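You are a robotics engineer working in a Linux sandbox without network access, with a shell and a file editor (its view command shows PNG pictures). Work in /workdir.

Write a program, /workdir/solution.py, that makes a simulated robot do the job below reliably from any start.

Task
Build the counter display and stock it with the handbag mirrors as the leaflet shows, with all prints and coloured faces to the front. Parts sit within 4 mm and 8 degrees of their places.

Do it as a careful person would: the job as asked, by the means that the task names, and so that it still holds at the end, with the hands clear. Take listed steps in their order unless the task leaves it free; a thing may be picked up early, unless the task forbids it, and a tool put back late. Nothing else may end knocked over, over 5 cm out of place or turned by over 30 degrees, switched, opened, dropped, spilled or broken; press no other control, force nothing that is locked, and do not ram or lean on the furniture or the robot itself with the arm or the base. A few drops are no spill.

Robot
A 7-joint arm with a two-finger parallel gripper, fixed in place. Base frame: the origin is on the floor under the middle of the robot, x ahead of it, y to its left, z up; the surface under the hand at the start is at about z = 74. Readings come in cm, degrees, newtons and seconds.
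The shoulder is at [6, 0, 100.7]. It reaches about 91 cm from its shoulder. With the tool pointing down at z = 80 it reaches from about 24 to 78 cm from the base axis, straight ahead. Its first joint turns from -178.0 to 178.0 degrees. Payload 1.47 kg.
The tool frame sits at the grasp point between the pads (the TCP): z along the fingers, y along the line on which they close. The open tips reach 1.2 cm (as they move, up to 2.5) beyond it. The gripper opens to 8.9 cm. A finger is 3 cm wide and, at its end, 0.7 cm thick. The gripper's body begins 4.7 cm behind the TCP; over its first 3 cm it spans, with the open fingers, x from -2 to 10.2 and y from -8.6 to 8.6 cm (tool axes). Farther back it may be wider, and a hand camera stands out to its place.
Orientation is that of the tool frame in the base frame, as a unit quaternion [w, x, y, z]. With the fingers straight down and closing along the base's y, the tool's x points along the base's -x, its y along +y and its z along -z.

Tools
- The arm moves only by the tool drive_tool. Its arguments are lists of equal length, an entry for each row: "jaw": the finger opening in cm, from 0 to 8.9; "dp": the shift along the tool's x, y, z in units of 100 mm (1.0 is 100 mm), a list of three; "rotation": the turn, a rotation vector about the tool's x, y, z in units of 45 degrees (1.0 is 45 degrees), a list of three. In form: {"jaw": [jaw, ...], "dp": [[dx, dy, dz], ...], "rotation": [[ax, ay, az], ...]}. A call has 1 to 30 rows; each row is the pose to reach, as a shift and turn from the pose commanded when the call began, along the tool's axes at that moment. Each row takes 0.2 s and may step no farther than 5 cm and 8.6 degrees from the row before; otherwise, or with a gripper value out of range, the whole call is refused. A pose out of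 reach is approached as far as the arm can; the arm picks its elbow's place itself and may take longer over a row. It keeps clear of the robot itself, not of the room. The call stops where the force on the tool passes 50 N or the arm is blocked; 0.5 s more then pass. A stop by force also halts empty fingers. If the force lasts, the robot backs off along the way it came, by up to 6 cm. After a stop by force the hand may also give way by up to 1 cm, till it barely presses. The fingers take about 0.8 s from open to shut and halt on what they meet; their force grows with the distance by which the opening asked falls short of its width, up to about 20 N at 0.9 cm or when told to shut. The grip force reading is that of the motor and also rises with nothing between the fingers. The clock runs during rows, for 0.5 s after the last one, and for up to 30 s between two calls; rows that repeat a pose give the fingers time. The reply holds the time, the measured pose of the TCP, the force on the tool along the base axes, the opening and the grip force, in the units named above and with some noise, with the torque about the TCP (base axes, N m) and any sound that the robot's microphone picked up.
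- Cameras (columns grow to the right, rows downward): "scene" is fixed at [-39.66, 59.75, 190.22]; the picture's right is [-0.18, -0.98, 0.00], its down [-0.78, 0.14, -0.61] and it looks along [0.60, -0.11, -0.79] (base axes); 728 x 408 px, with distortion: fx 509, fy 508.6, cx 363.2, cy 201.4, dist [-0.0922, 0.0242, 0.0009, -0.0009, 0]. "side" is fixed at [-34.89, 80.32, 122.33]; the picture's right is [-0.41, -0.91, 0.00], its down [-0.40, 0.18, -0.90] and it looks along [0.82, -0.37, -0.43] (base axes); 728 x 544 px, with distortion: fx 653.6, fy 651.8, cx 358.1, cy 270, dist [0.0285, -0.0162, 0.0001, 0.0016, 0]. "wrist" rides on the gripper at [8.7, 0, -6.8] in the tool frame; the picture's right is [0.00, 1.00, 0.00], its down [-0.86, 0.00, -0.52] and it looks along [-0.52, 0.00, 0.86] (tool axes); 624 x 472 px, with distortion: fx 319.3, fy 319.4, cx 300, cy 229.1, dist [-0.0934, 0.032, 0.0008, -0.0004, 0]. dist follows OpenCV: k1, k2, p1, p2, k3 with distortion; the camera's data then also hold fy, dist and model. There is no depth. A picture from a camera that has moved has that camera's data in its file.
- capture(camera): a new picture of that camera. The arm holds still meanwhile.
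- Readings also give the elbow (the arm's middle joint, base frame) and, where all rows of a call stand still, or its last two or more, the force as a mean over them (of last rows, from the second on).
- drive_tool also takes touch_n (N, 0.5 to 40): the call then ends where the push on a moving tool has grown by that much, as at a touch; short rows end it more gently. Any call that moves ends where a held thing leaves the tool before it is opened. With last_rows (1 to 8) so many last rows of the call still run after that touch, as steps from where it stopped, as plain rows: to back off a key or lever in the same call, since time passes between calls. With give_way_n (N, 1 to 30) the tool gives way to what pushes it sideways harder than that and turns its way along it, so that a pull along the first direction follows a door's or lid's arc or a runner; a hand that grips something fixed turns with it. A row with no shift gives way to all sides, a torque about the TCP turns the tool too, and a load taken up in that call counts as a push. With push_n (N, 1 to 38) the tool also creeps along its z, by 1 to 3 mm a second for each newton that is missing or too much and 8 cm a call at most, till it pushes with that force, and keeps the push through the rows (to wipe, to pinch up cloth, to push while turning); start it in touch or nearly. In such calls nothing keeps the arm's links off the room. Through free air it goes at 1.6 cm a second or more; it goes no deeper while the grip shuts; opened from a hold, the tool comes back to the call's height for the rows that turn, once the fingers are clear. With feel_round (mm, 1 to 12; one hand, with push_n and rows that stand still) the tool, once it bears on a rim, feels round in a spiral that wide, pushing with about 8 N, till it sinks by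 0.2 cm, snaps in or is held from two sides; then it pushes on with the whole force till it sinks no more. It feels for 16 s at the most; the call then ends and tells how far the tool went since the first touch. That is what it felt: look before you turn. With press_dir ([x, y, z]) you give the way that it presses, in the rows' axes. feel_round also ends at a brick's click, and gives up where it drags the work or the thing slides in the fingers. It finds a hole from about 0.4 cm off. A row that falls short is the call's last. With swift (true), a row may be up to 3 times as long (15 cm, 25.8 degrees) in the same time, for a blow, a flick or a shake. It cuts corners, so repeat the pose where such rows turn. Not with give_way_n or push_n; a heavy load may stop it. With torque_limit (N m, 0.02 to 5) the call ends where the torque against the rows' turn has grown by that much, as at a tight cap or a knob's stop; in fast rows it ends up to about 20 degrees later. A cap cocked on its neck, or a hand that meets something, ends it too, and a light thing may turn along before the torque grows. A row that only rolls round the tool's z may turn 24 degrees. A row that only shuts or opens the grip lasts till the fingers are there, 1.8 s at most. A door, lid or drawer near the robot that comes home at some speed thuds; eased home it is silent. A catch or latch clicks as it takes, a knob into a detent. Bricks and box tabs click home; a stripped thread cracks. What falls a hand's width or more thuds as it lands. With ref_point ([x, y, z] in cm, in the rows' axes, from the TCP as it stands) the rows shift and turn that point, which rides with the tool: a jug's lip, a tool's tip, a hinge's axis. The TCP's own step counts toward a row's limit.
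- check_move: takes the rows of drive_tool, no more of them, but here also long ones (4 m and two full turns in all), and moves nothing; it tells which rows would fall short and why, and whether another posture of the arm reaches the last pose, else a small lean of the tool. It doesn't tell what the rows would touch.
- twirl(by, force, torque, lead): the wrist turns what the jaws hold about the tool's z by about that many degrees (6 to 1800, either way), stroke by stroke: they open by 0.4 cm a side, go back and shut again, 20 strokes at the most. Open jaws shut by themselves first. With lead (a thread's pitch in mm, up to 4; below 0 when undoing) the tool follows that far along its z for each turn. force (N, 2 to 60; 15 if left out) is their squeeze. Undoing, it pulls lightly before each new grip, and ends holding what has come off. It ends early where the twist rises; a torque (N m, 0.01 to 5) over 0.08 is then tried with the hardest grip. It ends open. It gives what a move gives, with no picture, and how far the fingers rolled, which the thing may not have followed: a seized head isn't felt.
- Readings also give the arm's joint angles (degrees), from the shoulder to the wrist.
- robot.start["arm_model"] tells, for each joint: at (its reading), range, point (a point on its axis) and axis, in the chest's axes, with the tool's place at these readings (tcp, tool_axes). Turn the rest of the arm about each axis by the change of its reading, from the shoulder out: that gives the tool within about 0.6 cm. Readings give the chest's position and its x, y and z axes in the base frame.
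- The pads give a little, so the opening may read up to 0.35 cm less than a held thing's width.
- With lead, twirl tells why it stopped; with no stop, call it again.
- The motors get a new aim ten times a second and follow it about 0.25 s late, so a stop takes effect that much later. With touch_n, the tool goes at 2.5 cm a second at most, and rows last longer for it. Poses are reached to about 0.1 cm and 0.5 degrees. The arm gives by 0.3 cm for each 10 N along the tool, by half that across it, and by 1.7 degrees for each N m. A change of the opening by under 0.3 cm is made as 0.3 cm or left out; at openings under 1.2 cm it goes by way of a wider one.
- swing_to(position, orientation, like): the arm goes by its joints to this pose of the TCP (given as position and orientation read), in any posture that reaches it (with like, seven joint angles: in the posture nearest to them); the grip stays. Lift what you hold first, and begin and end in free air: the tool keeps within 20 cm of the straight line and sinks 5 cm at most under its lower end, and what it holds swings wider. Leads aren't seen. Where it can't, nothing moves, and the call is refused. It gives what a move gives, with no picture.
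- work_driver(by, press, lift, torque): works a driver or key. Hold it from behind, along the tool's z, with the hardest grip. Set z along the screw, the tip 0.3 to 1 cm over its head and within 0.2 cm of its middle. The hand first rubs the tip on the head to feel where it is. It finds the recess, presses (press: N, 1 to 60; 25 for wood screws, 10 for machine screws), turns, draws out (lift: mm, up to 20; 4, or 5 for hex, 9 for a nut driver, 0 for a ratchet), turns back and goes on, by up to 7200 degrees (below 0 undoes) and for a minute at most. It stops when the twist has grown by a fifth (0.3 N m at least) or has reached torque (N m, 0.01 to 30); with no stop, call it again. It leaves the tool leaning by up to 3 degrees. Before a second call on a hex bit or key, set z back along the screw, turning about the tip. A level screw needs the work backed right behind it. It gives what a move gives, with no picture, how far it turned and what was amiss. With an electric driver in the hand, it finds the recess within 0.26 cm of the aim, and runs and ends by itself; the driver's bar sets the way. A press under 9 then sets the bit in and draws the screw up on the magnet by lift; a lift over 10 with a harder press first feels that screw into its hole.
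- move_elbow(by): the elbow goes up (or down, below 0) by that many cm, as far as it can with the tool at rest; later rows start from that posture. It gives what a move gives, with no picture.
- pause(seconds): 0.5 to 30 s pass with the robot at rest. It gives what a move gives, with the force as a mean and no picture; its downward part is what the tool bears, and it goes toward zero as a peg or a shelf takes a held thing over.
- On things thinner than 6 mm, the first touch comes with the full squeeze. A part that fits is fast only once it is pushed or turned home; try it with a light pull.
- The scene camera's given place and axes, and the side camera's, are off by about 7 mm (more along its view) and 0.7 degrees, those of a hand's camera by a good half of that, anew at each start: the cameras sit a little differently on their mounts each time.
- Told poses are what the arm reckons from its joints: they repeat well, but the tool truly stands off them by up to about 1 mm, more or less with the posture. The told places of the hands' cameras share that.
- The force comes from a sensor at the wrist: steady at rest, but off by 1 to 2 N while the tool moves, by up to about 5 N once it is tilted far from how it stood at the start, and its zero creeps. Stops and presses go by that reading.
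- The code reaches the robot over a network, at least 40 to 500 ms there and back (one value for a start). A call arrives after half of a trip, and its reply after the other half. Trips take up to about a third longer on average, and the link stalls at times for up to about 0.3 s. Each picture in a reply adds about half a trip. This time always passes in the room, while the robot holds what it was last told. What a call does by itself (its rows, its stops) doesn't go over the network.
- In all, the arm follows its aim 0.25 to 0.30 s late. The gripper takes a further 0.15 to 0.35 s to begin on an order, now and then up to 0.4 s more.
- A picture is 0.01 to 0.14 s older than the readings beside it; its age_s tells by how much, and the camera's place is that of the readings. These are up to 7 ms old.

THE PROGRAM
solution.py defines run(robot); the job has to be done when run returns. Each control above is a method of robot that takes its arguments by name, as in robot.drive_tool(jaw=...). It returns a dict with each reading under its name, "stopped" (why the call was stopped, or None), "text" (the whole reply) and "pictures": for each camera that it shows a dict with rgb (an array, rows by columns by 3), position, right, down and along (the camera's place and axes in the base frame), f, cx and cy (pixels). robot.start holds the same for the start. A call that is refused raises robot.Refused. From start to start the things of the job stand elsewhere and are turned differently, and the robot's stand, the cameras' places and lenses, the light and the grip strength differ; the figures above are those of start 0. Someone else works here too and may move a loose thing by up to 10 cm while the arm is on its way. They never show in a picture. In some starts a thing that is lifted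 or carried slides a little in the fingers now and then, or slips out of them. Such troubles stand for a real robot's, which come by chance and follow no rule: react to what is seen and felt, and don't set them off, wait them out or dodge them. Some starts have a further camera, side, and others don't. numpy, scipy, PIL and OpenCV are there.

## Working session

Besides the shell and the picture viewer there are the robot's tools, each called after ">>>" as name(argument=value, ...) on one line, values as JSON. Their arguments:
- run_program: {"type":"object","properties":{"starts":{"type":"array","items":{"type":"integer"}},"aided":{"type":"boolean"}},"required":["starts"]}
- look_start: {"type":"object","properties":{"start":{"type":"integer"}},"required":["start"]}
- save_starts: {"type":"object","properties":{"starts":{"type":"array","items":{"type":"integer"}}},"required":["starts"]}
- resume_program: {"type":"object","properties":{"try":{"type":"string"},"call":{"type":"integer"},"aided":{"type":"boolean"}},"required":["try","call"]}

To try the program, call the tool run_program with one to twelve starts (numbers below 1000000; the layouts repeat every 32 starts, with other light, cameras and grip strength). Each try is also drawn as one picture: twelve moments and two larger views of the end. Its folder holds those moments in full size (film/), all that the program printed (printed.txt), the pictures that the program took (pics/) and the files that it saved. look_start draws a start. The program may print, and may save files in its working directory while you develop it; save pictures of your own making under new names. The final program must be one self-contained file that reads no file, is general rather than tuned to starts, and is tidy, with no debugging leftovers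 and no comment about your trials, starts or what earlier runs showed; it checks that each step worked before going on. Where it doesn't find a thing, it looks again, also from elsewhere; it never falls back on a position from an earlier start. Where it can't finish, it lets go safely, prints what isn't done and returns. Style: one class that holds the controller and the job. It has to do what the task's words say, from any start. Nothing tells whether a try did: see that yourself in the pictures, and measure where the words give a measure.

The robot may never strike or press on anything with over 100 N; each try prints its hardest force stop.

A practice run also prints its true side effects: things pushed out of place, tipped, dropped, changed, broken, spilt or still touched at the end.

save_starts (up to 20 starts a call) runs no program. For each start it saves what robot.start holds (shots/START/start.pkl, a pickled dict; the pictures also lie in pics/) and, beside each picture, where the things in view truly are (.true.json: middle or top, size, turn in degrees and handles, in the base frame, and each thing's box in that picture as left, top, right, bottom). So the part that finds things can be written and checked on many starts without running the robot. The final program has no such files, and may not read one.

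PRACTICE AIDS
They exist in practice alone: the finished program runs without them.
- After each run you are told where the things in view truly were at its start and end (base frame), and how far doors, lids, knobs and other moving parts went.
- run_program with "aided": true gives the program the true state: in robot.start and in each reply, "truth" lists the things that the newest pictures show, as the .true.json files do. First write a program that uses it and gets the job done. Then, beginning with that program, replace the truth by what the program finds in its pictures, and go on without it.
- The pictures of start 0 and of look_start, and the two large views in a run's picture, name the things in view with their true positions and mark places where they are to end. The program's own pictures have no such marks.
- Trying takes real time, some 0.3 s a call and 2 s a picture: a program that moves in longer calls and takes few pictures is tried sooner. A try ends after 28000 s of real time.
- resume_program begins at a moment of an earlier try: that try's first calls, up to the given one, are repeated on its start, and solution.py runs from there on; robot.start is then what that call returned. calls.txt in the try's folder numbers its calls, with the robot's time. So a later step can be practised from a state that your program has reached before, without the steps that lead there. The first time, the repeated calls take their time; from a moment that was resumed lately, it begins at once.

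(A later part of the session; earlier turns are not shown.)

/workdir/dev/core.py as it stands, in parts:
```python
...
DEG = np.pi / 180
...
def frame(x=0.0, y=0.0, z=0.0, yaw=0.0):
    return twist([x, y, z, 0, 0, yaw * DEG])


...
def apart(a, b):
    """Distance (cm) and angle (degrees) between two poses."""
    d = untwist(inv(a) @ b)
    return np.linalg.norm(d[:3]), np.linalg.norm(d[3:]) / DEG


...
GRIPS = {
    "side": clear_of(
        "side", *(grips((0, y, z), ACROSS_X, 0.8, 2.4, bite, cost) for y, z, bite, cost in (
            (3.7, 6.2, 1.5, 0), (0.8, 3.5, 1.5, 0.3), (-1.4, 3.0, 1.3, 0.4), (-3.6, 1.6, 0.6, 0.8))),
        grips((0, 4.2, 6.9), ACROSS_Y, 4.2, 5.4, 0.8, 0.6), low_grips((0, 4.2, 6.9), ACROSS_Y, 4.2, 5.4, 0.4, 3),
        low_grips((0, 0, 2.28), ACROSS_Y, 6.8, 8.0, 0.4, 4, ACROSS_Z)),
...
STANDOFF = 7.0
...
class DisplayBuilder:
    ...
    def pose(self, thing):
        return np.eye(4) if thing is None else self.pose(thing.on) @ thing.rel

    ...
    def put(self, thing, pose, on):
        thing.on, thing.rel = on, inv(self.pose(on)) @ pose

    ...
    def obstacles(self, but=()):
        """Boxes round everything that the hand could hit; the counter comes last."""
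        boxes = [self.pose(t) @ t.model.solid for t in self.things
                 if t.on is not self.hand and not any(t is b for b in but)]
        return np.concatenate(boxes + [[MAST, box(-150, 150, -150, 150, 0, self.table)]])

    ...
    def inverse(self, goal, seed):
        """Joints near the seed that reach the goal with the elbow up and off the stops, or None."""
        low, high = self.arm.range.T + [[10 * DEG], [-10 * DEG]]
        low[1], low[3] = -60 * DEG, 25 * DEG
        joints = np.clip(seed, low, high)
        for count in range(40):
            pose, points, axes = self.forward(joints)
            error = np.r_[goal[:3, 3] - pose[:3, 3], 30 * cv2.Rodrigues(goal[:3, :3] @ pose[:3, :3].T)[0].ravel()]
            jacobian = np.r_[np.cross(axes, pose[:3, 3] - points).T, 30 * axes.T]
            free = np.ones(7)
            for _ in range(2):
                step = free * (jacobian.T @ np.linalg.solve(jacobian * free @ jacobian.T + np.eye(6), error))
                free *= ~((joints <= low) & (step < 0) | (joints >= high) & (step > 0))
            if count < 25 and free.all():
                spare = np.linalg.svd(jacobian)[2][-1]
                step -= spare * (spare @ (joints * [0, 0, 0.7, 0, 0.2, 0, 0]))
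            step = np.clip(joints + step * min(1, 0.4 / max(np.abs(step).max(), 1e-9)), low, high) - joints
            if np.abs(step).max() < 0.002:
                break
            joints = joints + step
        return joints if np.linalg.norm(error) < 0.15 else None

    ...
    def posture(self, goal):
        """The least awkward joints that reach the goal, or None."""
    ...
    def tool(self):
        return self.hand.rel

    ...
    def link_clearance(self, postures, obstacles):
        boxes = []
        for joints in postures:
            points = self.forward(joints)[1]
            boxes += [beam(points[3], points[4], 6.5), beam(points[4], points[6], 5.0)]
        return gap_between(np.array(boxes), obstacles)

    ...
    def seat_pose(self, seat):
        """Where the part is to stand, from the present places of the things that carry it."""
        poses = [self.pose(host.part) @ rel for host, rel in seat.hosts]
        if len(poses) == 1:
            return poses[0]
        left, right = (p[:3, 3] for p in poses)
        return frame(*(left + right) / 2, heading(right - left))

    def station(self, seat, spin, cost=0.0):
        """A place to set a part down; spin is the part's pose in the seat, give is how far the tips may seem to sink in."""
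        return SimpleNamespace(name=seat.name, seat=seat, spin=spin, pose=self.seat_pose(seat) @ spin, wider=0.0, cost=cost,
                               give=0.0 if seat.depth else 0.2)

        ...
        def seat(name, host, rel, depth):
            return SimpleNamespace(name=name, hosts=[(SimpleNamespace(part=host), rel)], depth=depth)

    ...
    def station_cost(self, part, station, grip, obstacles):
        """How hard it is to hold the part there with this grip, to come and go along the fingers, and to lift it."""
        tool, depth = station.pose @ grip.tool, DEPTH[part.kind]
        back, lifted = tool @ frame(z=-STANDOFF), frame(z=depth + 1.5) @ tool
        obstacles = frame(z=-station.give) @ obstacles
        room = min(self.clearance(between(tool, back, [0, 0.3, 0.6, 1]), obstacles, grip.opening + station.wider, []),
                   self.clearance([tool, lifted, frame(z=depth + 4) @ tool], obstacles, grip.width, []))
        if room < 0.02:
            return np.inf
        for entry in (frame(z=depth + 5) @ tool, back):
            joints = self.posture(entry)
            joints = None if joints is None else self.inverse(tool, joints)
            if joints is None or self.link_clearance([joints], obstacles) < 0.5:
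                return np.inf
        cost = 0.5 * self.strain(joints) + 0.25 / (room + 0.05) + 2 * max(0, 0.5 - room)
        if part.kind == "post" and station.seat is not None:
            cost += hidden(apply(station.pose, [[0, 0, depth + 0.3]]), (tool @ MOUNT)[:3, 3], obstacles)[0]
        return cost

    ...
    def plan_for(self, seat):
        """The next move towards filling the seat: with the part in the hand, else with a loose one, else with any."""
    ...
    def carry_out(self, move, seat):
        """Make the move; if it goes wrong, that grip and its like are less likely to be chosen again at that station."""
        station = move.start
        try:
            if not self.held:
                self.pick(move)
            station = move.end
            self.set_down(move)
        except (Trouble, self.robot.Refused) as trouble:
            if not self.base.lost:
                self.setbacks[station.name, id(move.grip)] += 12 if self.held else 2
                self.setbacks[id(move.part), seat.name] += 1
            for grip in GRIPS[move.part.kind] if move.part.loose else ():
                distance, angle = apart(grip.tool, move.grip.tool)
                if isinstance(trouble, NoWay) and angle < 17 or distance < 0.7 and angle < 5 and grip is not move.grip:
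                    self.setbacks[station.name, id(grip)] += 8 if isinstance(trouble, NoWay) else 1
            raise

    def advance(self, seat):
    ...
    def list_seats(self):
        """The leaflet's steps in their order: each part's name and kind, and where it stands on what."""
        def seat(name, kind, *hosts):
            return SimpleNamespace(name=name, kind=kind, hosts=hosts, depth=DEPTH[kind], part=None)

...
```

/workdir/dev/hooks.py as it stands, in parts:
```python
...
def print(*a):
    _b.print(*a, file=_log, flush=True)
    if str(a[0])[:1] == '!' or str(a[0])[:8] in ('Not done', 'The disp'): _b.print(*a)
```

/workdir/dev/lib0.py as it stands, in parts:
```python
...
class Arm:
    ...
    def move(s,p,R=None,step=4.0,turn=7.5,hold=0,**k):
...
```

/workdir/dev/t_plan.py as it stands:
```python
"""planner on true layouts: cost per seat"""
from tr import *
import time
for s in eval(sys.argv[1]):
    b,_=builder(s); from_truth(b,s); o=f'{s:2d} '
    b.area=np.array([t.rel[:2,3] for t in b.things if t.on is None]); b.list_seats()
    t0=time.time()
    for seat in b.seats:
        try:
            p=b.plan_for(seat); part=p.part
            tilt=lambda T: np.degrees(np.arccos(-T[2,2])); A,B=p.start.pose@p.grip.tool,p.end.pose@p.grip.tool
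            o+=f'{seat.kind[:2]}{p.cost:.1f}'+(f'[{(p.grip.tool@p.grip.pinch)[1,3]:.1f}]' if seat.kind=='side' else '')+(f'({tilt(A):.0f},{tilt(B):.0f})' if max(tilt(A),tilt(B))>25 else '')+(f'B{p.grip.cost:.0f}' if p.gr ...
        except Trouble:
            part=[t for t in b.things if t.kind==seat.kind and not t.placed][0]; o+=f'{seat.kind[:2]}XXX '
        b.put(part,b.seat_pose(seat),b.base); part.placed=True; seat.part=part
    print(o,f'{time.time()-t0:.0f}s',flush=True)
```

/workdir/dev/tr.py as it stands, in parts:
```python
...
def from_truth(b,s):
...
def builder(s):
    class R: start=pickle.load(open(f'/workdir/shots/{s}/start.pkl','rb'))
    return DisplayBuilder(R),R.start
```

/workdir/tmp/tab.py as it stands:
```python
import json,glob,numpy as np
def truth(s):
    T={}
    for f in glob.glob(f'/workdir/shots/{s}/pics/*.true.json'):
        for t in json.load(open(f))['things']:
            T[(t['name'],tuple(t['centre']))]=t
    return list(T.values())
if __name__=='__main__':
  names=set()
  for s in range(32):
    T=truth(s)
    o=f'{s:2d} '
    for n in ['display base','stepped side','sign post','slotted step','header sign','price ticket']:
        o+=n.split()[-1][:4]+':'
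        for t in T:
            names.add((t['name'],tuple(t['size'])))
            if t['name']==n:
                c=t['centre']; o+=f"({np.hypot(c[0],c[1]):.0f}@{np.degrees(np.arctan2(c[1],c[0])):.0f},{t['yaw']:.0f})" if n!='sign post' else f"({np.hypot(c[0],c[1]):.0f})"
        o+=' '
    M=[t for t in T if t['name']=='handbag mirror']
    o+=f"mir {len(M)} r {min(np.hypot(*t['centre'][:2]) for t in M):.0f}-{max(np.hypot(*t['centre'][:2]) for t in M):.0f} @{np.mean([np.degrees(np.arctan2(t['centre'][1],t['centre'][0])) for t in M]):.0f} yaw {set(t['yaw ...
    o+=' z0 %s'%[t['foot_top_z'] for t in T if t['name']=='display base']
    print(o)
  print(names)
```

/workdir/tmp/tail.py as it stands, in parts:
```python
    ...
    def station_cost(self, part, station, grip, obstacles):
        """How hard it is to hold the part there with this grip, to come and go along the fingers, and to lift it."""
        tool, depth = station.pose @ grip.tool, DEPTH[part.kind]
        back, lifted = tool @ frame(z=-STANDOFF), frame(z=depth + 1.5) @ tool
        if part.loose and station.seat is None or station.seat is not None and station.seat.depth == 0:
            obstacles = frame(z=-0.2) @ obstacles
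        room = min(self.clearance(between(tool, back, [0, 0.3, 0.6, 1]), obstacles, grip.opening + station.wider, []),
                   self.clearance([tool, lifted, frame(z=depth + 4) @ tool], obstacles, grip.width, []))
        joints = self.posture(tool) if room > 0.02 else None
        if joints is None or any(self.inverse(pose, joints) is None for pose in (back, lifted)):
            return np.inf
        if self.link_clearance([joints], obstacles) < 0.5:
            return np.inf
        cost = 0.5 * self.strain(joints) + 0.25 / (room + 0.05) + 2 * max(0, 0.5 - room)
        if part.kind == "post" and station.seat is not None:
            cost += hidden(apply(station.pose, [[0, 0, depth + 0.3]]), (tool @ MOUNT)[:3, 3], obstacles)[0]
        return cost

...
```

```bash
cd /workdir/dev; python3 - <<'E'
s=open('core.py').read()
def rep(a,b):
    global s
    assert s.count(a)==1,(s.count(a),a)
    s=s.replace(a,b)
rep('''                self.setbacks[station.name, id(move.grip)] += 12 if self.held else 2
                self.setbacks[id(move.part), seat.name] += 1
            for grip in GRIPS[move.part.kind] if move.part.loose else ():
                distance, angle = apart(grip.tool, move.grip.tool)
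                if isinstance(trouble, NoWay) and angle < 17 or distance < 0.7 and angle < 5 and grip is not move.grip:
                    self.setbacks[station.name, id(grip)] += 8 if isinstance(trouble, NoWay) else 1
            raise
''','''                self.setbacks[id(move.part), seat.name] += 1
                for grip in GRIPS[move.part.kind] if move.part.loose else [move.grip]:
                    if np.all(np.array(apart(grip.tool, move.grip.tool)) < (0.7, 12)):
                        self.setbacks[station.name, id(grip)] += 12 if self.held or isinstance(trouble, NoWay) else 2
            raise
''')
rep('''        low[1], low[3] = -60 * DEG, 25 * DEG
''','''        low[1], low[3], high[3] = -60 * DEG, 25 * DEG, 158 * DEG
''')
open('core.py','w').write(s)
E
(time python3 t_plan.py "range(0,16)") > ../tmp/plan_a2.txt 2>&1 & (time python3 t_plan.py "range(16,32)") > ../tmp/plan_b2.txt 2>&1; wait; for x in a b; do diff <(sed 's/ [0-9]*s$//' ../tmp/plan_$x.txt) <(sed 's/ [0-9]*s$//' ../tmp/plan_${x}2.txt); done
```

```text
1,2c1,2
<  0 si0.3[3.7] si0.9[4.2] st1.0 st1.1 st1.1 po0.4 po1.6(30,30) ti2.1 he0.4 pi0.6 ye0.6 bl0.6 bl0.5 pi0.5 ye0.6 ye0.5 bl0.5 pi0.5 
<  1 si0.3[3.7] si0.9[4.2] st1.0 st1.1 st1.1 po0.4 po0.8 ti2.1 he0.4 pi0.6 ye0.6 bl0.6 bl0.5 pi0.6 ye0.5 ye0.5 bl0.5 pi0.5 
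---
>  0 si0.3[3.7] si0.9[4.2] st1.0 st1.1 st1.1 po0.4 po1.6(30,30) ti2.1 he0.4 pi0.6 ye0.6 bl0.6 bl0.6 pi0.6 ye0.6 ye0.5 bl0.5 pi0.5 
>  1 si0.3[3.7] si0.9[4.2] st1.0 st1.1 st1.1 po0.4 po1.5(30,30) ti2.1 he0.4 pi0.6 ye0.6 bl0.6 bl0.5 pi0.6 ye0.5 ye0.5 bl0.5 pi0.5 
4,8c4,8
<  3 si0.3[3.7] si0.3[3.7] st1.0 st1.1 st1.1 po0.3 po0.2 ti2.2 he0.2 pi0.8 ye0.7 bl0.6 bl0.9 pi0.7 ye0.7 ye1.2 bl0.8 pi0.7 
<  4 si0.3[3.7] si0.3[3.7] st1.0 st1.1 st1.1 po0.3 po0.4 ti2.1 he1.7 pi0.9 ye1.0 bl0.9 bl1.0 pi1.1 ye0.9 ye1.0 bl1.0 pi0.8 
<  5 si0.3[3.7] si0.5[3.7] st1.0 st1.1 st1.1 po0.3 po0.2 ti2.1 he1.6(30,30) pi0.6 ye0.6 bl0.6 bl0.6 pi0.5 ye0.6 ye0.5 bl0.5 pi0.5 
<  6 si0.3[3.7] si0.3[3.7] st1.0 st1.1 st1.5 po0.3 po0.2 ti2.1 he0.8 pi0.6 ye0.6 bl0.6 bl0.6 pi0.6 ye0.6 ye0.6 bl0.6 pi0.6 
<  7 si0.3[3.7] si0.3[3.7] st1.0 st1.1 st1.1 po0.3 po0.2 ti2.1 he2.4 pi0.9 ye0.8 bl0.6 bl1.2 pi0.8 ye0.6 ye1.0 bl0.8 pi0.7 
---
>  3 si0.3[3.7] si0.3[3.7] st1.0 st1.1 st1.1 po0.3 po0.2 ti2.5 he0.2 pi0.8 ye0.7 bl0.6 bl8.3>slot 1 pi0.7 ye8.2>slot 0 ye5.3B4 bl1.0 pi0.7 
>  4 si0.3[3.7] si0.3[3.7] st1.0 st1.1 st1.1 po0.3 po0.4 ti2.1 he1.9 pi0.9 ye1.0 bl0.9 bl1.0 pi1.1 ye0.9 ye1.2 bl1.2 pi0.9 
>  5 si0.3[3.7] si0.6[3.7] st1.0 st1.1 st1.1 po0.3 po0.4 ti2.1 he1.6(30,30) pi0.6 ye0.6 bl0.6 bl0.5 pi0.5 ye0.6 ye0.7 bl0.5 pi0.5 
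>  6 si0.3[3.7] si0.3[3.7] st1.0 st1.1 st1.5 po0.3 po0.2 ti2.1 he0.8 pi0.6 ye0.6 bl0.6 bl0.6 pi0.6 ye0.6 ye0.8 bl0.6 pi0.6 
>  7 si0.3[3.7] si0.3[3.7] st1.0 st1.1 st1.1 po0.3 po0.2 ti2.1 he2.4 pi0.9 ye0.8 bl0.6 bl1.4 pi0.8 ye0.6 ye1.0 bl0.8 pi0.7 
10,14c10,14
<  9 si0.3[3.7] si0.3[3.7] st1.0 st1.1 st1.1 po0.3 po0.2 ti2.2 he0.1 pi1.0 ye0.9 bl0.7 bl1.0 pi0.9 ye0.7 ye1.1 bl1.0 pi0.8 
< 10 si0.3[3.7] si0.3[3.7] st1.0 st1.1 st1.1 po0.3 po0.2 ti2.2 he0.3 pi0.8 ye0.7 bl0.6 bl0.9 pi0.7 ye0.6 ye0.9 bl0.7 pi0.7 
< 11 si0.3[3.7] si0.3[3.7] st1.0 st1.1 st1.1 po0.3 po0.4 ti2.1 he2.0 pi0.6 ye0.6 bl0.6 bl0.6 pi0.6 ye0.6 ye0.5 bl0.6 pi0.6 
< 12 si0.3[3.7] si0.4[3.7] st1.0 st1.1 st1.1 po0.3 po0.4 ti2.1 he0.2 pi0.6 ye0.6 bl0.6 bl0.6 pi0.6 ye0.5 ye0.5 bl0.5 pi0.5 
< 13 si0.3[3.7] si0.3[3.7] st1.0 st1.1 st1.1 po0.3 po0.2 ti2.1 he0.9 pi0.6 ye0.6 bl0.6 bl0.7 pi0.7 ye0.7 ye0.8 bl0.8 pi0.9 
---
>  9 si0.3[3.7] si0.3[3.7] st1.0 st1.1 st1.1 po0.3 po0.2 ti5.5B4 he0.1 pi1.0 ye0.9 bl0.7 bl1.0 pi0.9 ye8.1>slot 0 ye1.3 bl0.9 pi0.8 
> 10 si0.3[3.7] si0.3[3.7] st1.0 st1.1 st1.1 po0.3 po0.2 ti2.9 he0.3 pi0.8 ye0.7 bl0.6 bl0.9 pi0.7 ye0.6 ye1.1 bl0.7 pi0.7 
> 11 si0.3[3.7] si0.3[3.7] st1.0 st1.1 st1.1 po0.3 po0.4 ti2.1 he2.4 pi0.6 ye0.6 bl0.6 bl0.6 pi0.6 ye0.6 ye0.5 bl0.6 pi0.6 
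> 12 si0.3[3.7] si1.1[4.2] st1.0 st1.1 st1.1 po0.3 po0.4 ti2.1 he0.2 pi0.6 ye0.6 bl0.6 bl0.6 pi0.6 ye0.6 ye0.5 bl0.5 pi0.5 
> 13 si0.3[3.7] si0.3[3.7] st1.0 st1.1 st1.1 po0.3 po0.2 ti2.1 he1.5(30,30) pi0.6 ye0.6 bl0.6 bl0.7 pi0.7 ye1.3 ye0.9 bl0.8 pi0.9 
16c16
< 15 si0.3[3.7] si0.3[3.7] st1.0 st1.1 st1.1 po0.3 po0.2 ti2.1 he0.2 pi0.6 ye0.6 bl0.6 bl0.5 pi0.5 ye0.5 ye0.5 bl0.5 pi0.5 
---
> 15 si0.3[3.7] si0.3[3.7] st1.0 st1.1 st1.1 po0.3 po0.2 ti2.1 he0.2 pi0.6 ye0.6 bl0.6 bl0.6 pi0.6 ye0.5 ye0.5 bl0.5 pi0.5 
18,20c18,20
< real	0m42.540s
< user	0m42.187s
< sys	0m0.193s
---
> real	1m54.324s
> user	1m53.048s
> sys	0m0.357s
1c1
< 16 si0.5[3.7] si0.3[3.7] st1.0 st1.1 st1.1 po0.3 po0.2 ti2.1 he0.1 pi0.6 ye0.6 bl0.6 bl0.5 pi0.5 ye0.6 ye0.6 bl0.5 pi0.5 
---
> 16 si1.4[4.2] si0.3[3.7] st1.0 st1.1 st1.1 po0.3 po0.2 ti2.1 he0.1 pi0.6 ye0.6 bl0.6 bl1.5 pi0.6 ye0.5 ye1.5 bl0.5 pi0.5 
5,11c5,11
< 20 si0.3[3.7] si0.3[3.7] st1.0 st1.1 st1.1 po0.3 po0.4 ti2.1 he0.3 pi0.6 ye0.6 bl0.6 bl0.6 pi0.6 ye0.5 ye0.5 bl0.6 pi0.6 
< 21 si0.3[3.7] si0.3[3.7] st1.1 st1.1 st2.6 po0.3 po0.2 ti2.1 he0.1 pi0.6 ye0.6 bl0.6 bl0.5 pi0.5 ye0.5 ye0.5 bl0.5 pi0.5 
< 22 si0.3[3.7] si0.3[3.7] st1.0 st1.1 st1.1 po0.3 po0.4 ti2.1 he0.1 pi0.6 ye0.6 bl0.6 bl0.5 pi0.6 ye0.6 ye0.5 bl0.5 pi0.5 
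< 23 si0.3[3.7] si0.3[3.7] st1.0 st1.1 st1.3 po0.3 po0.4 ti2.1 he0.1 pi0.6 ye0.6 bl0.6 bl0.6 pi0.6 ye0.5 ye0.5 bl0.5 pi0.5 
< 24 si0.5[3.7] si1.9[-3.6] st1.0 st1.1 st1.1 po0.5 po1.6(30,30) ti2.1 he0.2 pi0.6 ye0.6 bl0.6 bl0.5 pi0.5 ye0.6 ye0.5 bl0.5 pi0.5 
< 25 si0.3[3.7] si0.4[3.7] st1.0 st1.1 st1.1 po0.3 po0.4 ti2.5 he0.2 pi0.6 ye0.6 bl0.6 bl0.7 pi0.7 ye0.6 ye0.7 bl0.7 pi0.7 
< 26 si0.6[3.7] si1.9[-3.6] st1.0 st1.1 st1.1 po0.4 po0.8 ti2.1 he0.2 pi0.6 ye0.6 bl0.6 bl0.6 pi0.6 ye0.6 ye0.5 bl0.6 pi0.6 
---
> 20 si0.3[3.7] si0.3[3.7] st1.0 st1.1 st1.1 po0.3 po0.4 ti2.1 he0.3 pi0.6 ye0.6 bl0.6 bl0.6 pi0.6 ye0.6 ye0.5 bl0.6 pi0.6 
> 21 si0.3[3.7] si0.3[3.7] st1.1 st1.1 st10.3(45,45)B3 po0.3 po0.2 ti2.1 he0.1 pi0.6 ye0.6 bl0.6 bl0.6 pi0.6 ye0.5 ye0.5 bl0.5 pi0.5 
> 22 si0.3[3.7] si0.3[3.7] st1.0 st1.1 st1.1 po0.3 po0.4 ti2.1 he0.1 pi0.6 ye0.6 bl0.6 bl0.6 pi0.6 ye0.5 ye0.5 bl0.5 pi0.5 
> 23 si0.5[3.7] si0.3[3.7] st1.0 st1.1 st3.2 po0.3 po0.4 ti2.1 he0.1 pi0.6 ye0.6 bl0.6 bl0.6 pi0.6 ye0.6 ye0.5 bl0.5 pi0.5 
> 24 si0.4[3.7] si1.9[-3.6] st1.0 st1.1 st1.1 po0.9 po1.5(30,30) ti2.1 he0.2 pi0.6 ye0.6 bl0.6 bl0.5 pi0.5 ye0.6 ye0.5 bl0.5 pi0.5 
> 25 si0.3[3.7] si0.4[3.7] st1.0 st1.1 st1.1 po0.3 po0.8 ti2.5 he0.2 pi0.6 ye0.6 bl0.6 bl0.7 pi0.7 ye0.6 ye0.7 bl0.7 pi0.7 
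> 26 si0.8[-1.4] si1.9[-3.6] st1.0 st1.1 st1.1 po0.4 po0.8 ti2.1 he0.2 pi0.6 ye0.6 bl0.6 bl0.6 pi0.6 ye0.5 ye0.5 bl0.6 pi0.6 
13c13
< 28 si0.3[3.7] si0.3[3.7] st1.0 st1.1 st1.1 po0.4 po0.8 ti2.2 he0.1 pi0.8 ye1.1 bl1.1 bl0.8 pi0.8 ye1.0 ye0.6 bl0.8 pi0.8 
---
> 28 si0.3[3.7] si0.3[3.7] st1.0 st1.1 st1.1 po0.4 po0.8 ti2.9 he0.1 pi0.8 ye1.1 bl1.1 bl0.8 pi0.8 ye1.0 ye0.6 bl0.8 pi0.8 
15,16c15,16
< 30 si0.3[3.7] si0.3[3.7] st1.0 st1.1 st1.1 po0.3 po0.2 ti2.1 he0.1 pi0.6 ye0.6 bl0.6 bl0.7 pi0.6 ye0.8 ye1.0 bl0.8 pi0.7 
< 31 si0.5[3.7] si0.6[3.7] st1.0 st1.1 st1.1 po0.3 po0.2 ti2.1 he0.8 pi0.6 ye0.6 bl0.6 bl0.6 pi0.5 ye0.6 ye0.5 bl0.5 pi0.5 
---
> 30 si0.3[3.7] si0.3[3.7] st1.0 st1.1 st1.1 po0.3 po0.2 ti2.1 he0.1 pi0.6 ye2.2 bl0.6 bl1.4 pi0.6 ye8.9>slot 1 ye8.9>slot 1 bl4.9B4 pi0.9 
> 31 si0.5[3.7] si0.6[3.7] st1.0 st1.1 st1.1 po0.3 po0.2 ti2.1 he0.8 pi0.6 ye0.6 bl0.6 bl0.5 pi0.5 ye0.6 ye0.5 bl0.5 pi0.5 
18,20c18,20
< real	0m40.102s
< user	0m39.336s
< sys	0m0.247s
---
> real	1m28.098s
> user	1m27.007s
> sys	0m0.185s
```

```bash
cd /workdir/dev; python3 - <<'E'
s=open('core.py').read()
def rep(a,b):
    global s
    assert s.count(a)==1,(s.count(a),a)
    s=s.replace(a,b)
rep('''        if room < 0.02:
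            return np.inf
        for entry in (frame(z=depth + 5) @ tool, back):
            joints = self.posture(entry)
            joints = None if joints is None else self.inverse(tool, joints)
            if joints is None or self.link_clearance([joints], obstacles) < 0.5:
                return np.inf
''','''        joints = self.posture(tool) if room > 0.02 else None
        if joints is None or any(self.inverse(pose, joints) is None for pose in (back, lifted)):
            return np.inf
        if self.link_clearance([joints], obstacles) < 0.5:
            return np.inf
''')
open('core.py','w').write(s)
E
(time python3 t_plan.py "range(0,16)") > ../tmp/plan_a2.txt 2>&1 & (time python3 t_plan.py "range(16,32)") > ../tmp/plan_b2.txt 2>&1; wait; for x in a b; do diff <(sed 's/ [0-9]*s$//' ../tmp/plan_$x.txt) <(sed 's/ [0-9]*s$//' ../tmp/plan_${x}2.txt); done
cat > t_entry.py <<'E'
from tr import *
for s in eval(sys.argv[1]):
    b,_=builder(s); from_truth(b,s); o=f'{s:2d} '
    b.area=np.array([t.rel[:2,3] for t in b.things if t.on is None]); b.list_seats()
    for seat in b.seats:
        p=b.plan_for(seat); part=p.part; O=b.obstacles([part])
        for nm,T,E in (('pick',p.start.pose@p.grip.tool,p.start.pose@p.grip.tool@frame(z=-STANDOFF)),('put',p.end.pose@p.grip.tool,frame(z=seat.depth+5)@p.end.pose@p.grip.tool)):
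            q=b.posture(T); qe=b.posture(E); q2=None if qe is None else b.inverse(T,qe); q3=b.inverse(E,q)
            if q2 is None or np.abs(q2-q).max()>25*DEG or q3 is None or q3[3]>152*DEG:
                f=lambda q:None if q is None else np.round(q/DEG).astype(int).tolist()
                print(s,seat.kind,nm,'work',f(q),'entry',f(qe),'->',f(q2),None if q2 is None else round(b.link_clearance([q2],O),1),'seeded',f(q3),flush=True)
        b.put(part,b.seat_pose(seat),b.base); part.placed=True; seat.part=part
E
python3 t_entry.py "[3,9,16,21,23,30]"
```

```text
4c4
<  3 si0.3[3.7] si0.3[3.7] st1.0 st1.1 st1.1 po0.3 po0.2 ti2.2 he0.2 pi0.8 ye0.7 bl0.6 bl0.9 pi0.7 ye0.7 ye1.2 bl0.8 pi0.7 
---
>  3 si0.3[3.7] si0.3[3.7] st1.0 st1.1 st1.1 po0.3 po0.2 ti2.5 he0.2 pi0.8 ye0.7 bl0.6 bl1.2 pi0.7 ye8.2>slot 0 ye5.3B4 bl1.0 pi0.7 
6,7c6,7
<  5 si0.3[3.7] si0.5[3.7] st1.0 st1.1 st1.1 po0.3 po0.2 ti2.1 he1.6(30,30) pi0.6 ye0.6 bl0.6 bl0.6 pi0.5 ye0.6 ye0.5 bl0.5 pi0.5 
<  6 si0.3[3.7] si0.3[3.7] st1.0 st1.1 st1.5 po0.3 po0.2 ti2.1 he0.8 pi0.6 ye0.6 bl0.6 bl0.6 pi0.6 ye0.6 ye0.6 bl0.6 pi0.6 
---
>  5 si0.3[3.7] si0.6[3.7] st1.0 st1.1 st1.1 po0.3 po0.4 ti2.1 he1.6(30,30) pi0.6 ye0.6 bl0.6 bl0.6 pi0.5 ye0.6 ye0.7 bl0.5 pi0.5 
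>  6 si0.3[3.7] si0.3[3.7] st1.0 st1.1 st1.5 po0.3 po0.2 ti2.1 he0.8 pi0.6 ye0.6 bl0.6 bl0.6 pi0.6 ye0.6 ye0.8 bl0.6 pi0.6 
10,11c10,11
<  9 si0.3[3.7] si0.3[3.7] st1.0 st1.1 st1.1 po0.3 po0.2 ti2.2 he0.1 pi1.0 ye0.9 bl0.7 bl1.0 pi0.9 ye0.7 ye1.1 bl1.0 pi0.8 
< 10 si0.3[3.7] si0.3[3.7] st1.0 st1.1 st1.1 po0.3 po0.2 ti2.2 he0.3 pi0.8 ye0.7 bl0.6 bl0.9 pi0.7 ye0.6 ye0.9 bl0.7 pi0.7 
---
>  9 si0.3[3.7] si0.3[3.7] st1.0 st1.1 st1.1 po0.3 po0.2 ti3.1 he0.1 pi1.0 ye0.9 bl0.7 bl1.0 pi0.9 ye1.3 ye1.3 bl0.9 pi0.8 
> 10 si0.3[3.7] si0.3[3.7] st1.0 st1.1 st1.1 po0.3 po0.2 ti2.9 he0.3 pi0.8 ye0.7 bl0.6 bl0.9 pi0.7 ye0.6 ye1.1 bl0.7 pi0.7 
13,14c13,14
< 12 si0.3[3.7] si0.4[3.7] st1.0 st1.1 st1.1 po0.3 po0.4 ti2.1 he0.2 pi0.6 ye0.6 bl0.6 bl0.6 pi0.6 ye0.5 ye0.5 bl0.5 pi0.5 
< 13 si0.3[3.7] si0.3[3.7] st1.0 st1.1 st1.1 po0.3 po0.2 ti2.1 he0.9 pi0.6 ye0.6 bl0.6 bl0.7 pi0.7 ye0.7 ye0.8 bl0.8 pi0.9 
---
> 12 si0.3[3.7] si1.1[4.2] st1.0 st1.1 st1.1 po0.3 po0.4 ti2.1 he0.2 pi0.6 ye0.6 bl0.6 bl0.6 pi0.6 ye0.5 ye0.5 bl0.5 pi0.5 
> 13 si0.3[3.7] si0.3[3.7] st1.0 st1.1 st1.1 po0.3 po0.2 ti2.1 he0.9 pi0.6 ye0.6 bl0.6 bl0.7 pi0.7 ye1.3 ye0.9 bl0.8 pi0.9 
18,20c18,20
< real	0m42.540s
< user	0m42.187s
< sys	0m0.193s
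---
> real	1m7.198s
> user	1m6.342s
> sys	0m0.302s
1c1
< 16 si0.5[3.7] si0.3[3.7] st1.0 st1.1 st1.1 po0.3 po0.2 ti2.1 he0.1 pi0.6 ye0.6 bl0.6 bl0.5 pi0.5 ye0.6 ye0.6 bl0.5 pi0.5 
---
> 16 si1.4[4.2] si0.3[3.7] st1.0 st1.1 st1.1 po0.3 po0.2 ti2.1 he0.1 pi0.6 ye0.6 bl0.6 bl1.5 pi0.5 ye0.6 ye1.5 bl0.5 pi0.5 
6c6
< 21 si0.3[3.7] si0.3[3.7] st1.1 st1.1 st2.6 po0.3 po0.2 ti2.1 he0.1 pi0.6 ye0.6 bl0.6 bl0.5 pi0.5 ye0.5 ye0.5 bl0.5 pi0.5 
---
> 21 si0.3[3.7] si0.3[3.7] st1.1 st1.1 st10.2(35,35)B3 po0.3 po0.2 ti2.1 he0.1 pi0.6 ye0.6 bl0.6 bl0.5 pi0.5 ye0.5 ye0.5 bl0.5 pi0.5 
8c8
< 23 si0.3[3.7] si0.3[3.7] st1.0 st1.1 st1.3 po0.3 po0.4 ti2.1 he0.1 pi0.6 ye0.6 bl0.6 bl0.6 pi0.6 ye0.5 ye0.5 bl0.5 pi0.5 
---
> 23 si0.5[3.7] si0.3[3.7] st1.0 st1.1 st3.2 po0.3 po0.4 ti2.1 he0.1 pi0.6 ye0.6 bl0.6 bl0.6 pi0.6 ye0.5 ye0.5 bl0.5 pi0.5 
13c13
< 28 si0.3[3.7] si0.3[3.7] st1.0 st1.1 st1.1 po0.4 po0.8 ti2.2 he0.1 pi0.8 ye1.1 bl1.1 bl0.8 pi0.8 ye1.0 ye0.6 bl0.8 pi0.8 
---
> 28 si0.3[3.7] si0.3[3.7] st1.0 st1.1 st1.1 po0.4 po0.8 ti2.9 he0.1 pi0.8 ye1.1 bl1.1 bl0.8 pi0.8 ye1.0 ye0.6 bl0.8 pi0.8 
15c15
< 30 si0.3[3.7] si0.3[3.7] st1.0 st1.1 st1.1 po0.3 po0.2 ti2.1 he0.1 pi0.6 ye0.6 bl0.6 bl0.7 pi0.6 ye0.8 ye1.0 bl0.8 pi0.7 
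---
> 30 si0.3[3.7] si0.3[3.7] st1.0 st1.1 st1.1 po0.3 po0.2 ti2.1 he0.1 pi0.6 ye2.2 bl0.6 bl1.4 pi0.6 ye8.8>slot 1 ye8.9>slot 1 bl1.0 pi0.9 
18,20c18,20
< real	0m40.102s
< user	0m39.336s
< sys	0m0.247s
---
> real	1m3.358s
> user	1m2.770s
> sys	0m0.190s
3 ticket put work [-33, -6, 0, 157, 15, 36, -134] entry [-33, -16, -1, 154, 11, 49, -131] -> [-32, -6, -1, 157, 14, 36, -134] 6.0 seeded [-33, -16, -1, 154, 11, 49, -131]
3 yellow pick work [43, -8, 0, 157, 0, 31, -134] entry [43, -19, 0, 153, 0, 47, -134] -> [43, -8, 0, 157, 0, 31, -134] 6.0 seeded [43, -19, 0, 153, 0, 47, -134]
3 blue pick work [85, -20, -62, 158, -31, 36, -126] entry [28, -23, 0, 155, 0, 47, -149] -> None None seeded [28, -22, 0, 155, 0, 47, -149]
3 yellow pick work [3, -13, 28, 158, 17, 43, -161] entry [28, -20, -1, 152, 6, 57, -153] -> [2, -13, 28, 158, 17, 43, -161] 6.0 seeded [28, -20, 0, 152, 6, 57, -153]
3 pink pick work [13, -9, 0, 158, 0, 31, -164] entry [13, -20, 0, 154, 0, 47, -164] -> [13, -9, 0, 158, 0, 31, -164] 6.0 seeded [13, -20, 0, 154, 0, 47, -164]
9 step put work [-19, -8, 0, 155, 0, 32, -105] entry [-19, -17, 0, 152, 0, 45, -105] -> [-19, -8, 0, 155, 0, 32, -105] 6.0 seeded [-19, -17, 0, 152, 0, 45, -105]
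9 ticket put work [-94, -47, 81, 158, 63, 54, 28] entry [-73, -37, 55, 158, 38, 52, 43] -> [-94, -47, 81, 158, 63, 54, 28] 5.4 seeded [-73, -37, 55, 158, 38, 52, 43]
9 yellow pick work [99, -31, -71, 158, -46, 43, -118] entry [34, -24, 0, 157, 0, 48, -151] -> None None seeded [34, -24, 0, 157, 0, 48, -151]
9 blue pick work [68, -16, -53, 158, -23, 34, -150] entry [22, -22, -3, 155, -2, 47, -165] -> [61, -13, -46, 158, -18, 33, -153] 6.0 seeded [22, -22, -3, 155, -2, 47, -165]
16 blue put work [-46, -40, 43, 158, 41, 63, 57] entry [-1, -36, -2, 154, 10, 63, 83] -> [-46, -40, 43, 158, 41, 63, 57] 0.6 seeded [-1, -36, -1, 154, 10, 63, 83]
16 yellow put work [68, -54, -64, 158, -60, 73, 139] entry [2, -34, 2, 157, -11, 57, 100] -> [68, -54, -64, 158, -60, 73, 139] 2.3 seeded [2, -34, 2, 157, -11, 57, 100]
16 blue pick work [43, -9, 0, 158, 0, 31, -129] entry [43, -20, 0, 154, 0, 47, -129] -> [43, -9, 0, 158, 0, 31, -129] 3.9 seeded [43, -20, 0, 153, 0, 47, -129]
21 step pick work [-63, 83, 92, 158, -85, 120, 2] entry [74, -16, -34, 158, -38, 66, -24] -> None None seeded [-56, 67, 103, 153, -66, 110, 3]
21 yellow pick work [47, -8, 0, 157, 0, 31, -123] entry [47, -20, 0, 153, 0, 47, -123] -> [47, -8, 0, 157, 0, 31, -123] 6.0 seeded [47, -19, 0, 153, 0, 47, -123]
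23 step pick work [29, -45, -89, 158, -68, 49, -94] entry [12, -43, -64, 158, -48, 55, -105] -> [29, -45, -89, 158, -68, 49, -94] 6.0 seeded [12, -42, -64, 158, -48, 55, -105]
30 yellow pick work [125, -52, -77, 158, -74, 61, -76] entry [107, -44, -51, 158, -50, 59, -89] -> [125, -52, -77, 158, -74, 61, -76] 6.0 seeded [107, -44, -51, 158, -50, 59, -89]
30 blue pick work [101, -37, -74, 158, -52, 48, -110] entry [34, -25, 0, 157, 0, 48, -148] -> [101, -37, -74, 158, -52, 48, -110] 6.0 seeded [34, -25, 0, 157, 0, 48, -148]
30 yellow pick work [103, -42, -75, 158, -44, 55, -114] entry [34, -23, -1, 154, 6, 57, -152] -> None None seeded [34, -23, -1, 154, 6, 57, -152]
30 blue pick work [78, -26, -64, 158, -28, 48, -143] entry [22, -21, -4, 153, 1, 58, -165] -> None None seeded [22, -21, -4, 153, 1, 58, -165]
```

```bash
cd /workdir/dev; python3 - <<'E'
s=open('core.py').read()
def rep(a,b):
    global s
    assert s.count(a)==1,(s.count(a),a)
    s=s.replace(a,b)
rep('''158 * DEG''','''167 * DEG''')
rep('''        if self.link_clearance([joints], obstacles) < 0.5:
            return np.inf
''','''        if self.link_clearance([joints], obstacles) < 0.5 or any(self.posture(pose) is None for pose in (back, over)):
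            return np.inf
''')
rep('''        back, lifted = tool @ frame(z=-STANDOFF), frame(z=depth + 1.5) @ tool
''','''        back, lifted, over = tool @ frame(z=-STANDOFF), frame(z=depth + 1.5) @ tool, frame(z=depth + 5) @ tool
''')
open('core.py','w').write(s)
E
(time python3 t_plan.py "range(0,16)") > ../tmp/plan_a2.txt 2>&1 & (time python3 t_plan.py "range(16,32)") > ../tmp/plan_b2.txt 2>&1; wait; for x in a b; do diff <(sed 's/ [0-9]*s$//' ../tmp/plan_$x.txt) <(sed 's/ [0-9]*s$//' ../tmp/plan_${x}2.txt); done;  python3 t_entry.py "range(32)" | grep -v "entry \[.*-> \[.* 6.0 seeded" | head -40
```

```text
2c2
<  1 si0.3[3.7] si0.9[4.2] st1.0 st1.1 st1.1 po0.4 po0.8 ti2.1 he0.4 pi0.6 ye0.6 bl0.6 bl0.5 pi0.6 ye0.5 ye0.5 bl0.5 pi0.5 
---
>  1 si0.3[3.7] si0.9[4.2] st1.0 st1.1 st1.1 po0.4 po1.5(30,30) ti2.1 he0.4 pi0.6 ye0.6 bl0.6 bl0.5 pi0.6 ye0.5 ye0.5 bl0.5 pi0.5 
5c5
<  4 si0.3[3.7] si0.3[3.7] st1.0 st1.1 st1.1 po0.3 po0.4 ti2.1 he1.7 pi0.9 ye1.0 bl0.9 bl1.0 pi1.1 ye0.9 ye1.0 bl1.0 pi0.8 
---
>  4 si0.3[3.7] si0.3[3.7] st1.0 st1.1 st1.1 po0.3 po0.4 ti2.1 he1.9 pi0.9 ye1.0 bl0.9 bl1.0 pi1.1 ye0.9 ye1.0 bl1.0 pi0.8 
12c12
< 11 si0.3[3.7] si0.3[3.7] st1.0 st1.1 st1.1 po0.3 po0.4 ti2.1 he2.0 pi0.6 ye0.6 bl0.6 bl0.6 pi0.6 ye0.6 ye0.5 bl0.6 pi0.6 
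---
> 11 si0.3[3.7] si0.3[3.7] st1.0 st1.1 st1.1 po0.3 po0.4 ti2.1 he2.4 pi0.6 ye0.6 bl0.6 bl0.6 pi0.6 ye0.6 ye0.5 bl0.6 pi0.6 
14c14
< 13 si0.3[3.7] si0.3[3.7] st1.0 st1.1 st1.1 po0.3 po0.2 ti2.1 he0.9 pi0.6 ye0.6 bl0.6 bl0.7 pi0.7 ye0.7 ye0.8 bl0.8 pi0.9 
---
> 13 si0.3[3.7] si0.3[3.7] st1.0 st1.1 st1.1 po0.3 po0.2 ti2.1 he1.5(30,30) pi0.6 ye0.6 bl0.6 bl0.7 pi0.7 ye0.7 ye0.8 bl0.8 pi0.9 
18,20c18,20
< real	0m42.540s
< user	0m42.187s
< sys	0m0.193s
---
> real	1m28.908s
> user	1m28.116s
> sys	0m0.233s
1c1
< 16 si0.5[3.7] si0.3[3.7] st1.0 st1.1 st1.1 po0.3 po0.2 ti2.1 he0.1 pi0.6 ye0.6 bl0.6 bl0.5 pi0.5 ye0.6 ye0.6 bl0.5 pi0.5 
---
> 16 si0.7[3.7] si0.3[3.7] st1.0 st1.1 st1.1 po0.3 po0.2 ti2.1 he0.1 pi0.6 ye0.6 bl0.6 bl0.5 pi0.5 ye0.6 ye0.6 bl0.5 pi0.5 
6c6
< 21 si0.3[3.7] si0.3[3.7] st1.1 st1.1 st2.6 po0.3 po0.2 ti2.1 he0.1 pi0.6 ye0.6 bl0.6 bl0.5 pi0.5 ye0.5 ye0.5 bl0.5 pi0.5 
---
> 21 si0.3[3.7] si0.3[3.7] st1.1 st1.1 st4.8 po0.3 po0.2 ti2.1 he0.1 pi0.6 ye0.6 bl0.6 bl0.5 pi0.5 ye0.5 ye0.5 bl0.5 pi0.5 
8,11c8,11
< 23 si0.3[3.7] si0.3[3.7] st1.0 st1.1 st1.3 po0.3 po0.4 ti2.1 he0.1 pi0.6 ye0.6 bl0.6 bl0.6 pi0.6 ye0.5 ye0.5 bl0.5 pi0.5 
< 24 si0.5[3.7] si1.9[-3.6] st1.0 st1.1 st1.1 po0.5 po1.6(30,30) ti2.1 he0.2 pi0.6 ye0.6 bl0.6 bl0.5 pi0.5 ye0.6 ye0.5 bl0.5 pi0.5 
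< 25 si0.3[3.7] si0.4[3.7] st1.0 st1.1 st1.1 po0.3 po0.4 ti2.5 he0.2 pi0.6 ye0.6 bl0.6 bl0.7 pi0.7 ye0.6 ye0.7 bl0.7 pi0.7 
< 26 si0.6[3.7] si1.9[-3.6] st1.0 st1.1 st1.1 po0.4 po0.8 ti2.1 he0.2 pi0.6 ye0.6 bl0.6 bl0.6 pi0.6 ye0.6 ye0.5 bl0.6 pi0.6 
---
> 23 si0.3[3.7] si0.3[3.7] st1.0 st1.1 st2.2 po0.3 po0.4 ti2.1 he0.1 pi0.6 ye0.6 bl0.6 bl0.6 pi0.6 ye0.5 ye0.5 bl0.5 pi0.5 
> 24 si0.5[3.7] si1.9[-3.6] st1.0 st1.1 st1.1 po0.9 po1.6(30,30) ti2.1 he0.2 pi0.6 ye0.6 bl0.6 bl0.5 pi0.5 ye0.6 ye0.5 bl0.5 pi0.5 
> 25 si0.3[3.7] si0.4[3.7] st1.0 st1.1 st1.1 po0.3 po0.8 ti2.5 he0.2 pi0.6 ye0.6 bl0.6 bl0.7 pi0.7 ye0.6 ye0.7 bl0.7 pi0.7 
> 26 si0.8[-1.4] si1.9[-3.6] st1.0 st1.1 st1.1 po0.4 po0.8 ti2.1 he0.2 pi0.6 ye0.6 bl0.6 bl0.6 pi0.6 ye0.6 ye0.5 bl0.6 pi0.6 
15c15
< 30 si0.3[3.7] si0.3[3.7] st1.0 st1.1 st1.1 po0.3 po0.2 ti2.1 he0.1 pi0.6 ye0.6 bl0.6 bl0.7 pi0.6 ye0.8 ye1.0 bl0.8 pi0.7 
---
> 30 si0.3[3.7] si0.3[3.7] st1.0 st1.1 st1.1 po0.3 po0.2 ti2.1 he0.1 pi0.6 ye0.6 bl0.6 bl0.7 pi0.6 ye1.0 ye1.0 bl0.8 pi0.7 
18,20c18,20
< real	0m40.102s
< user	0m39.336s
< sys	0m0.247s
---
> real	1m20.829s
> user	1m19.742s
> sys	0m0.347s
4 yellow put work [-15, 11, 62, 132, -14, 44, -164] entry [132, -10, -84, 128, -13, 54, -165] -> [147, -60, -88, 127, -64, 74, -130] 4.9 seeded [-48, 10, 96, 128, -13, 54, -165]
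4 blue put work [105, 14, -68, 132, 18, 44, 163] entry [-49, -12, 84, 128, 15, 54, 165] -> [-63, -60, 88, 127, 64, 74, 132] 2.9 seeded [131, 12, -96, 128, 15, 54, 165]
5 yellow pick work [24, -11, 0, 160, 0, 31, -151] entry [24, -23, 0, 156, 0, 47, -151] -> [24, -11, 0, 160, 0, 31, -152] 5.0 seeded [24, -23, 0, 156, 0, 47, -151]
7 blue put work [-99, -18, 92, 131, 24, 51, 151] entry [-51, -6, 45, 127, 5, 58, 165] -> [-101, -49, 85, 128, 54, 69, 130] 3.6 seeded [-51, -6, 45, 127, 5, 58, 165]
10 yellow put work [-9, -22, 0, 160, 0, 41, 164] entry [-9, -30, 0, 155, 0, 55, 164] -> [-9, -22, 0, 160, 0, 41, 164] 5.2 seeded [-9, -30, 0, 155, 0, 55, 164]
16 blue put work [5, -30, 0, 161, 0, 49, 95] entry [5, -36, 0, 154, 0, 63, 95] -> [5, -30, 0, 161, 0, 49, 95] 2.4 seeded [5, -36, 0, 154, 0, 62, 95]
16 yellow put work [-3, -26, 0, 163, 0, 42, 87] entry [-3, -34, 0, 157, 0, 57, 87] -> [-3, -26, 0, 163, 0, 42, 87] 3.4 seeded [-3, -34, 0, 157, 0, 56, 87]
16 blue pick work [43, -9, 0, 158, 0, 31, -129] entry [43, -20, 0, 154, 0, 47, -129] -> [43, -9, 0, 158, 0, 31, -129] 3.9 seeded [43, -20, 0, 153, 0, 47, -129]
```

```bash
cd /workdir/dev; python3 - <<'E'
s=open('core.py').read()
def rep(a,b):
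    global s
    assert s.count(a)==1,(s.count(a),a)
    s=s.replace(a,b)
rep('''        low[1], low[3], high[3] = -60 * DEG, 25 * DEG, 167 * DEG
''','''        low[1], low[3] = -60 * DEG, 25 * DEG
''')
rep('''        if self.link_clearance([joints], obstacles) < 0.5 or any(self.posture(pose) is None for pose in (back, over)):
''','''        if self.link_clearance([joints], obstacles) < 0.5 or self.posture(back if station.seat is None else over) is None:
''')
open('core.py','w').write(s)
E
(time python3 t_plan.py "range(0,16)") > ../tmp/plan_a2.txt 2>&1 & (time python3 t_plan.py "range(16,32)") > ../tmp/plan_b2.txt 2>&1; wait; for x in a b; do diff <(sed 's/ [0-9]*s$//' ../tmp/plan_$x.txt) <(sed 's/ [0-9]*s$//' ../tmp/plan_${x}2.txt); done; grep -l "out of reach" ../runs/0[12]*/log.txt
```

```text
18,20c18,20
< real	0m42.540s
< user	0m42.187s
< sys	0m0.193s
---
> real	1m4.591s
> user	1m3.896s
> sys	0m0.254s
9c9
< 24 si0.5[3.7] si1.9[-3.6] st1.0 st1.1 st1.1 po0.5 po1.6(30,30) ti2.1 he0.2 pi0.6 ye0.6 bl0.6 bl0.5 pi0.5 ye0.6 ye0.5 bl0.5 pi0.5 
---
> 24 si0.5[3.7] si1.9[-3.6] st1.0 st1.1 st1.1 po0.9 po1.6(30,30) ti2.1 he0.2 pi0.6 ye0.6 bl0.6 bl0.5 pi0.5 ye0.6 ye0.5 bl0.5 pi0.5 
18,20c18,20
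< real	0m40.102s
< user	0m39.336s
< sys	0m0.247s
---
> real	0m59.127s
> user	0m58.401s
> sys	0m0.239s
../runs/022_start3/log.txt
../runs/022_start9/log.txt
../runs/025_start202/log.txt
../runs/025_start204/log.txt
```

```bash
cd /workdir; python3 -m py_compile dev/core.py && wc -l dev/core.py solution.py; grep -n "self.posture(back if\|167 \* DEG\|0.55 - growth\|is out of reach\|and its like" dev/core.py; ls runs | tail -3; python3 dev/st.py 25 204 | cut -c1-900 | tail -3; python3 dev/st.py 25 206 | grep "15 tries" | cut -c1-300
```

```text
  1764 dev/core.py
  1886 solution.py
  3650 total
684:            raise NoWay("a pose is out of reach")
1417:        if self.link_clearance([joints], obstacles) < 0.5 or self.posture(back if station.seat is None else over) is None:
1534:            raise NoWay(f"the {part.kind} is out of reach") if free else Trouble(f"the fingers met something beside the {part.kind}")
1560:        return goal if self.glide(frame(z=-0.55 - growth) @ goal, 0.1, touch_n=2.5) else self.tool @ frame(z=-growth)
1640:        """Make the move; if it goes wrong, that grip and its like are less likely to be chosen again at that station."""
025_start206
025_start207
025_start208
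   yelbot >seat c0 w3.4g0 DROP:rise F(v172 0.67 19.9 0:89) >slot 0 c13 w3.4g2 [4 tries] <yellow slipped out of fingers.> F(v189 0.61 31.7 0:3) >seat c1 w3.4g0
   blubot >seat c1 w3.4g0 DROP:swing F(v206 0.66 4.9 0:82) >spot 2 c26 w6.0g5 <blue was missed by fingers.> F(v216 0.60 5.0 0:87) F(v224 0.60 4.9 0:82) F(v234 0.61 4.9 0:81) >spot 2 c28 w6.0g5 <blue was missed by fingers.> F(v244 0.60 5.4 0:87) F(v252 0.62 5.4 0:87) F(v262 0.31 17.7 0:6) >seat c8 w3.4g4 <a pose is out of reach.> >seat c8 w3.4g4
   pinbot >seat c1 w3.4g0 DROP:rise F(v279 0.65 23.2 0:90) >slot 7 c16 w3.4g4 [7 tries] >seat c1 w3.4g0
   yelmid >seat c1 w3.4g0 DROP:swing F(v248 0.72 10.9 0:0) >seat c8 w3.4g4 [15 tries]
   yelbot >seat c0 w3.4g0 DROP:rise F(v279 0.79 0.2 90:92) >slot 8 c14 w3.4g2 [15 tries] <yellow does not go in.> >slot 5 c12 w3.4g2 >seat c1 w3.4g0
```

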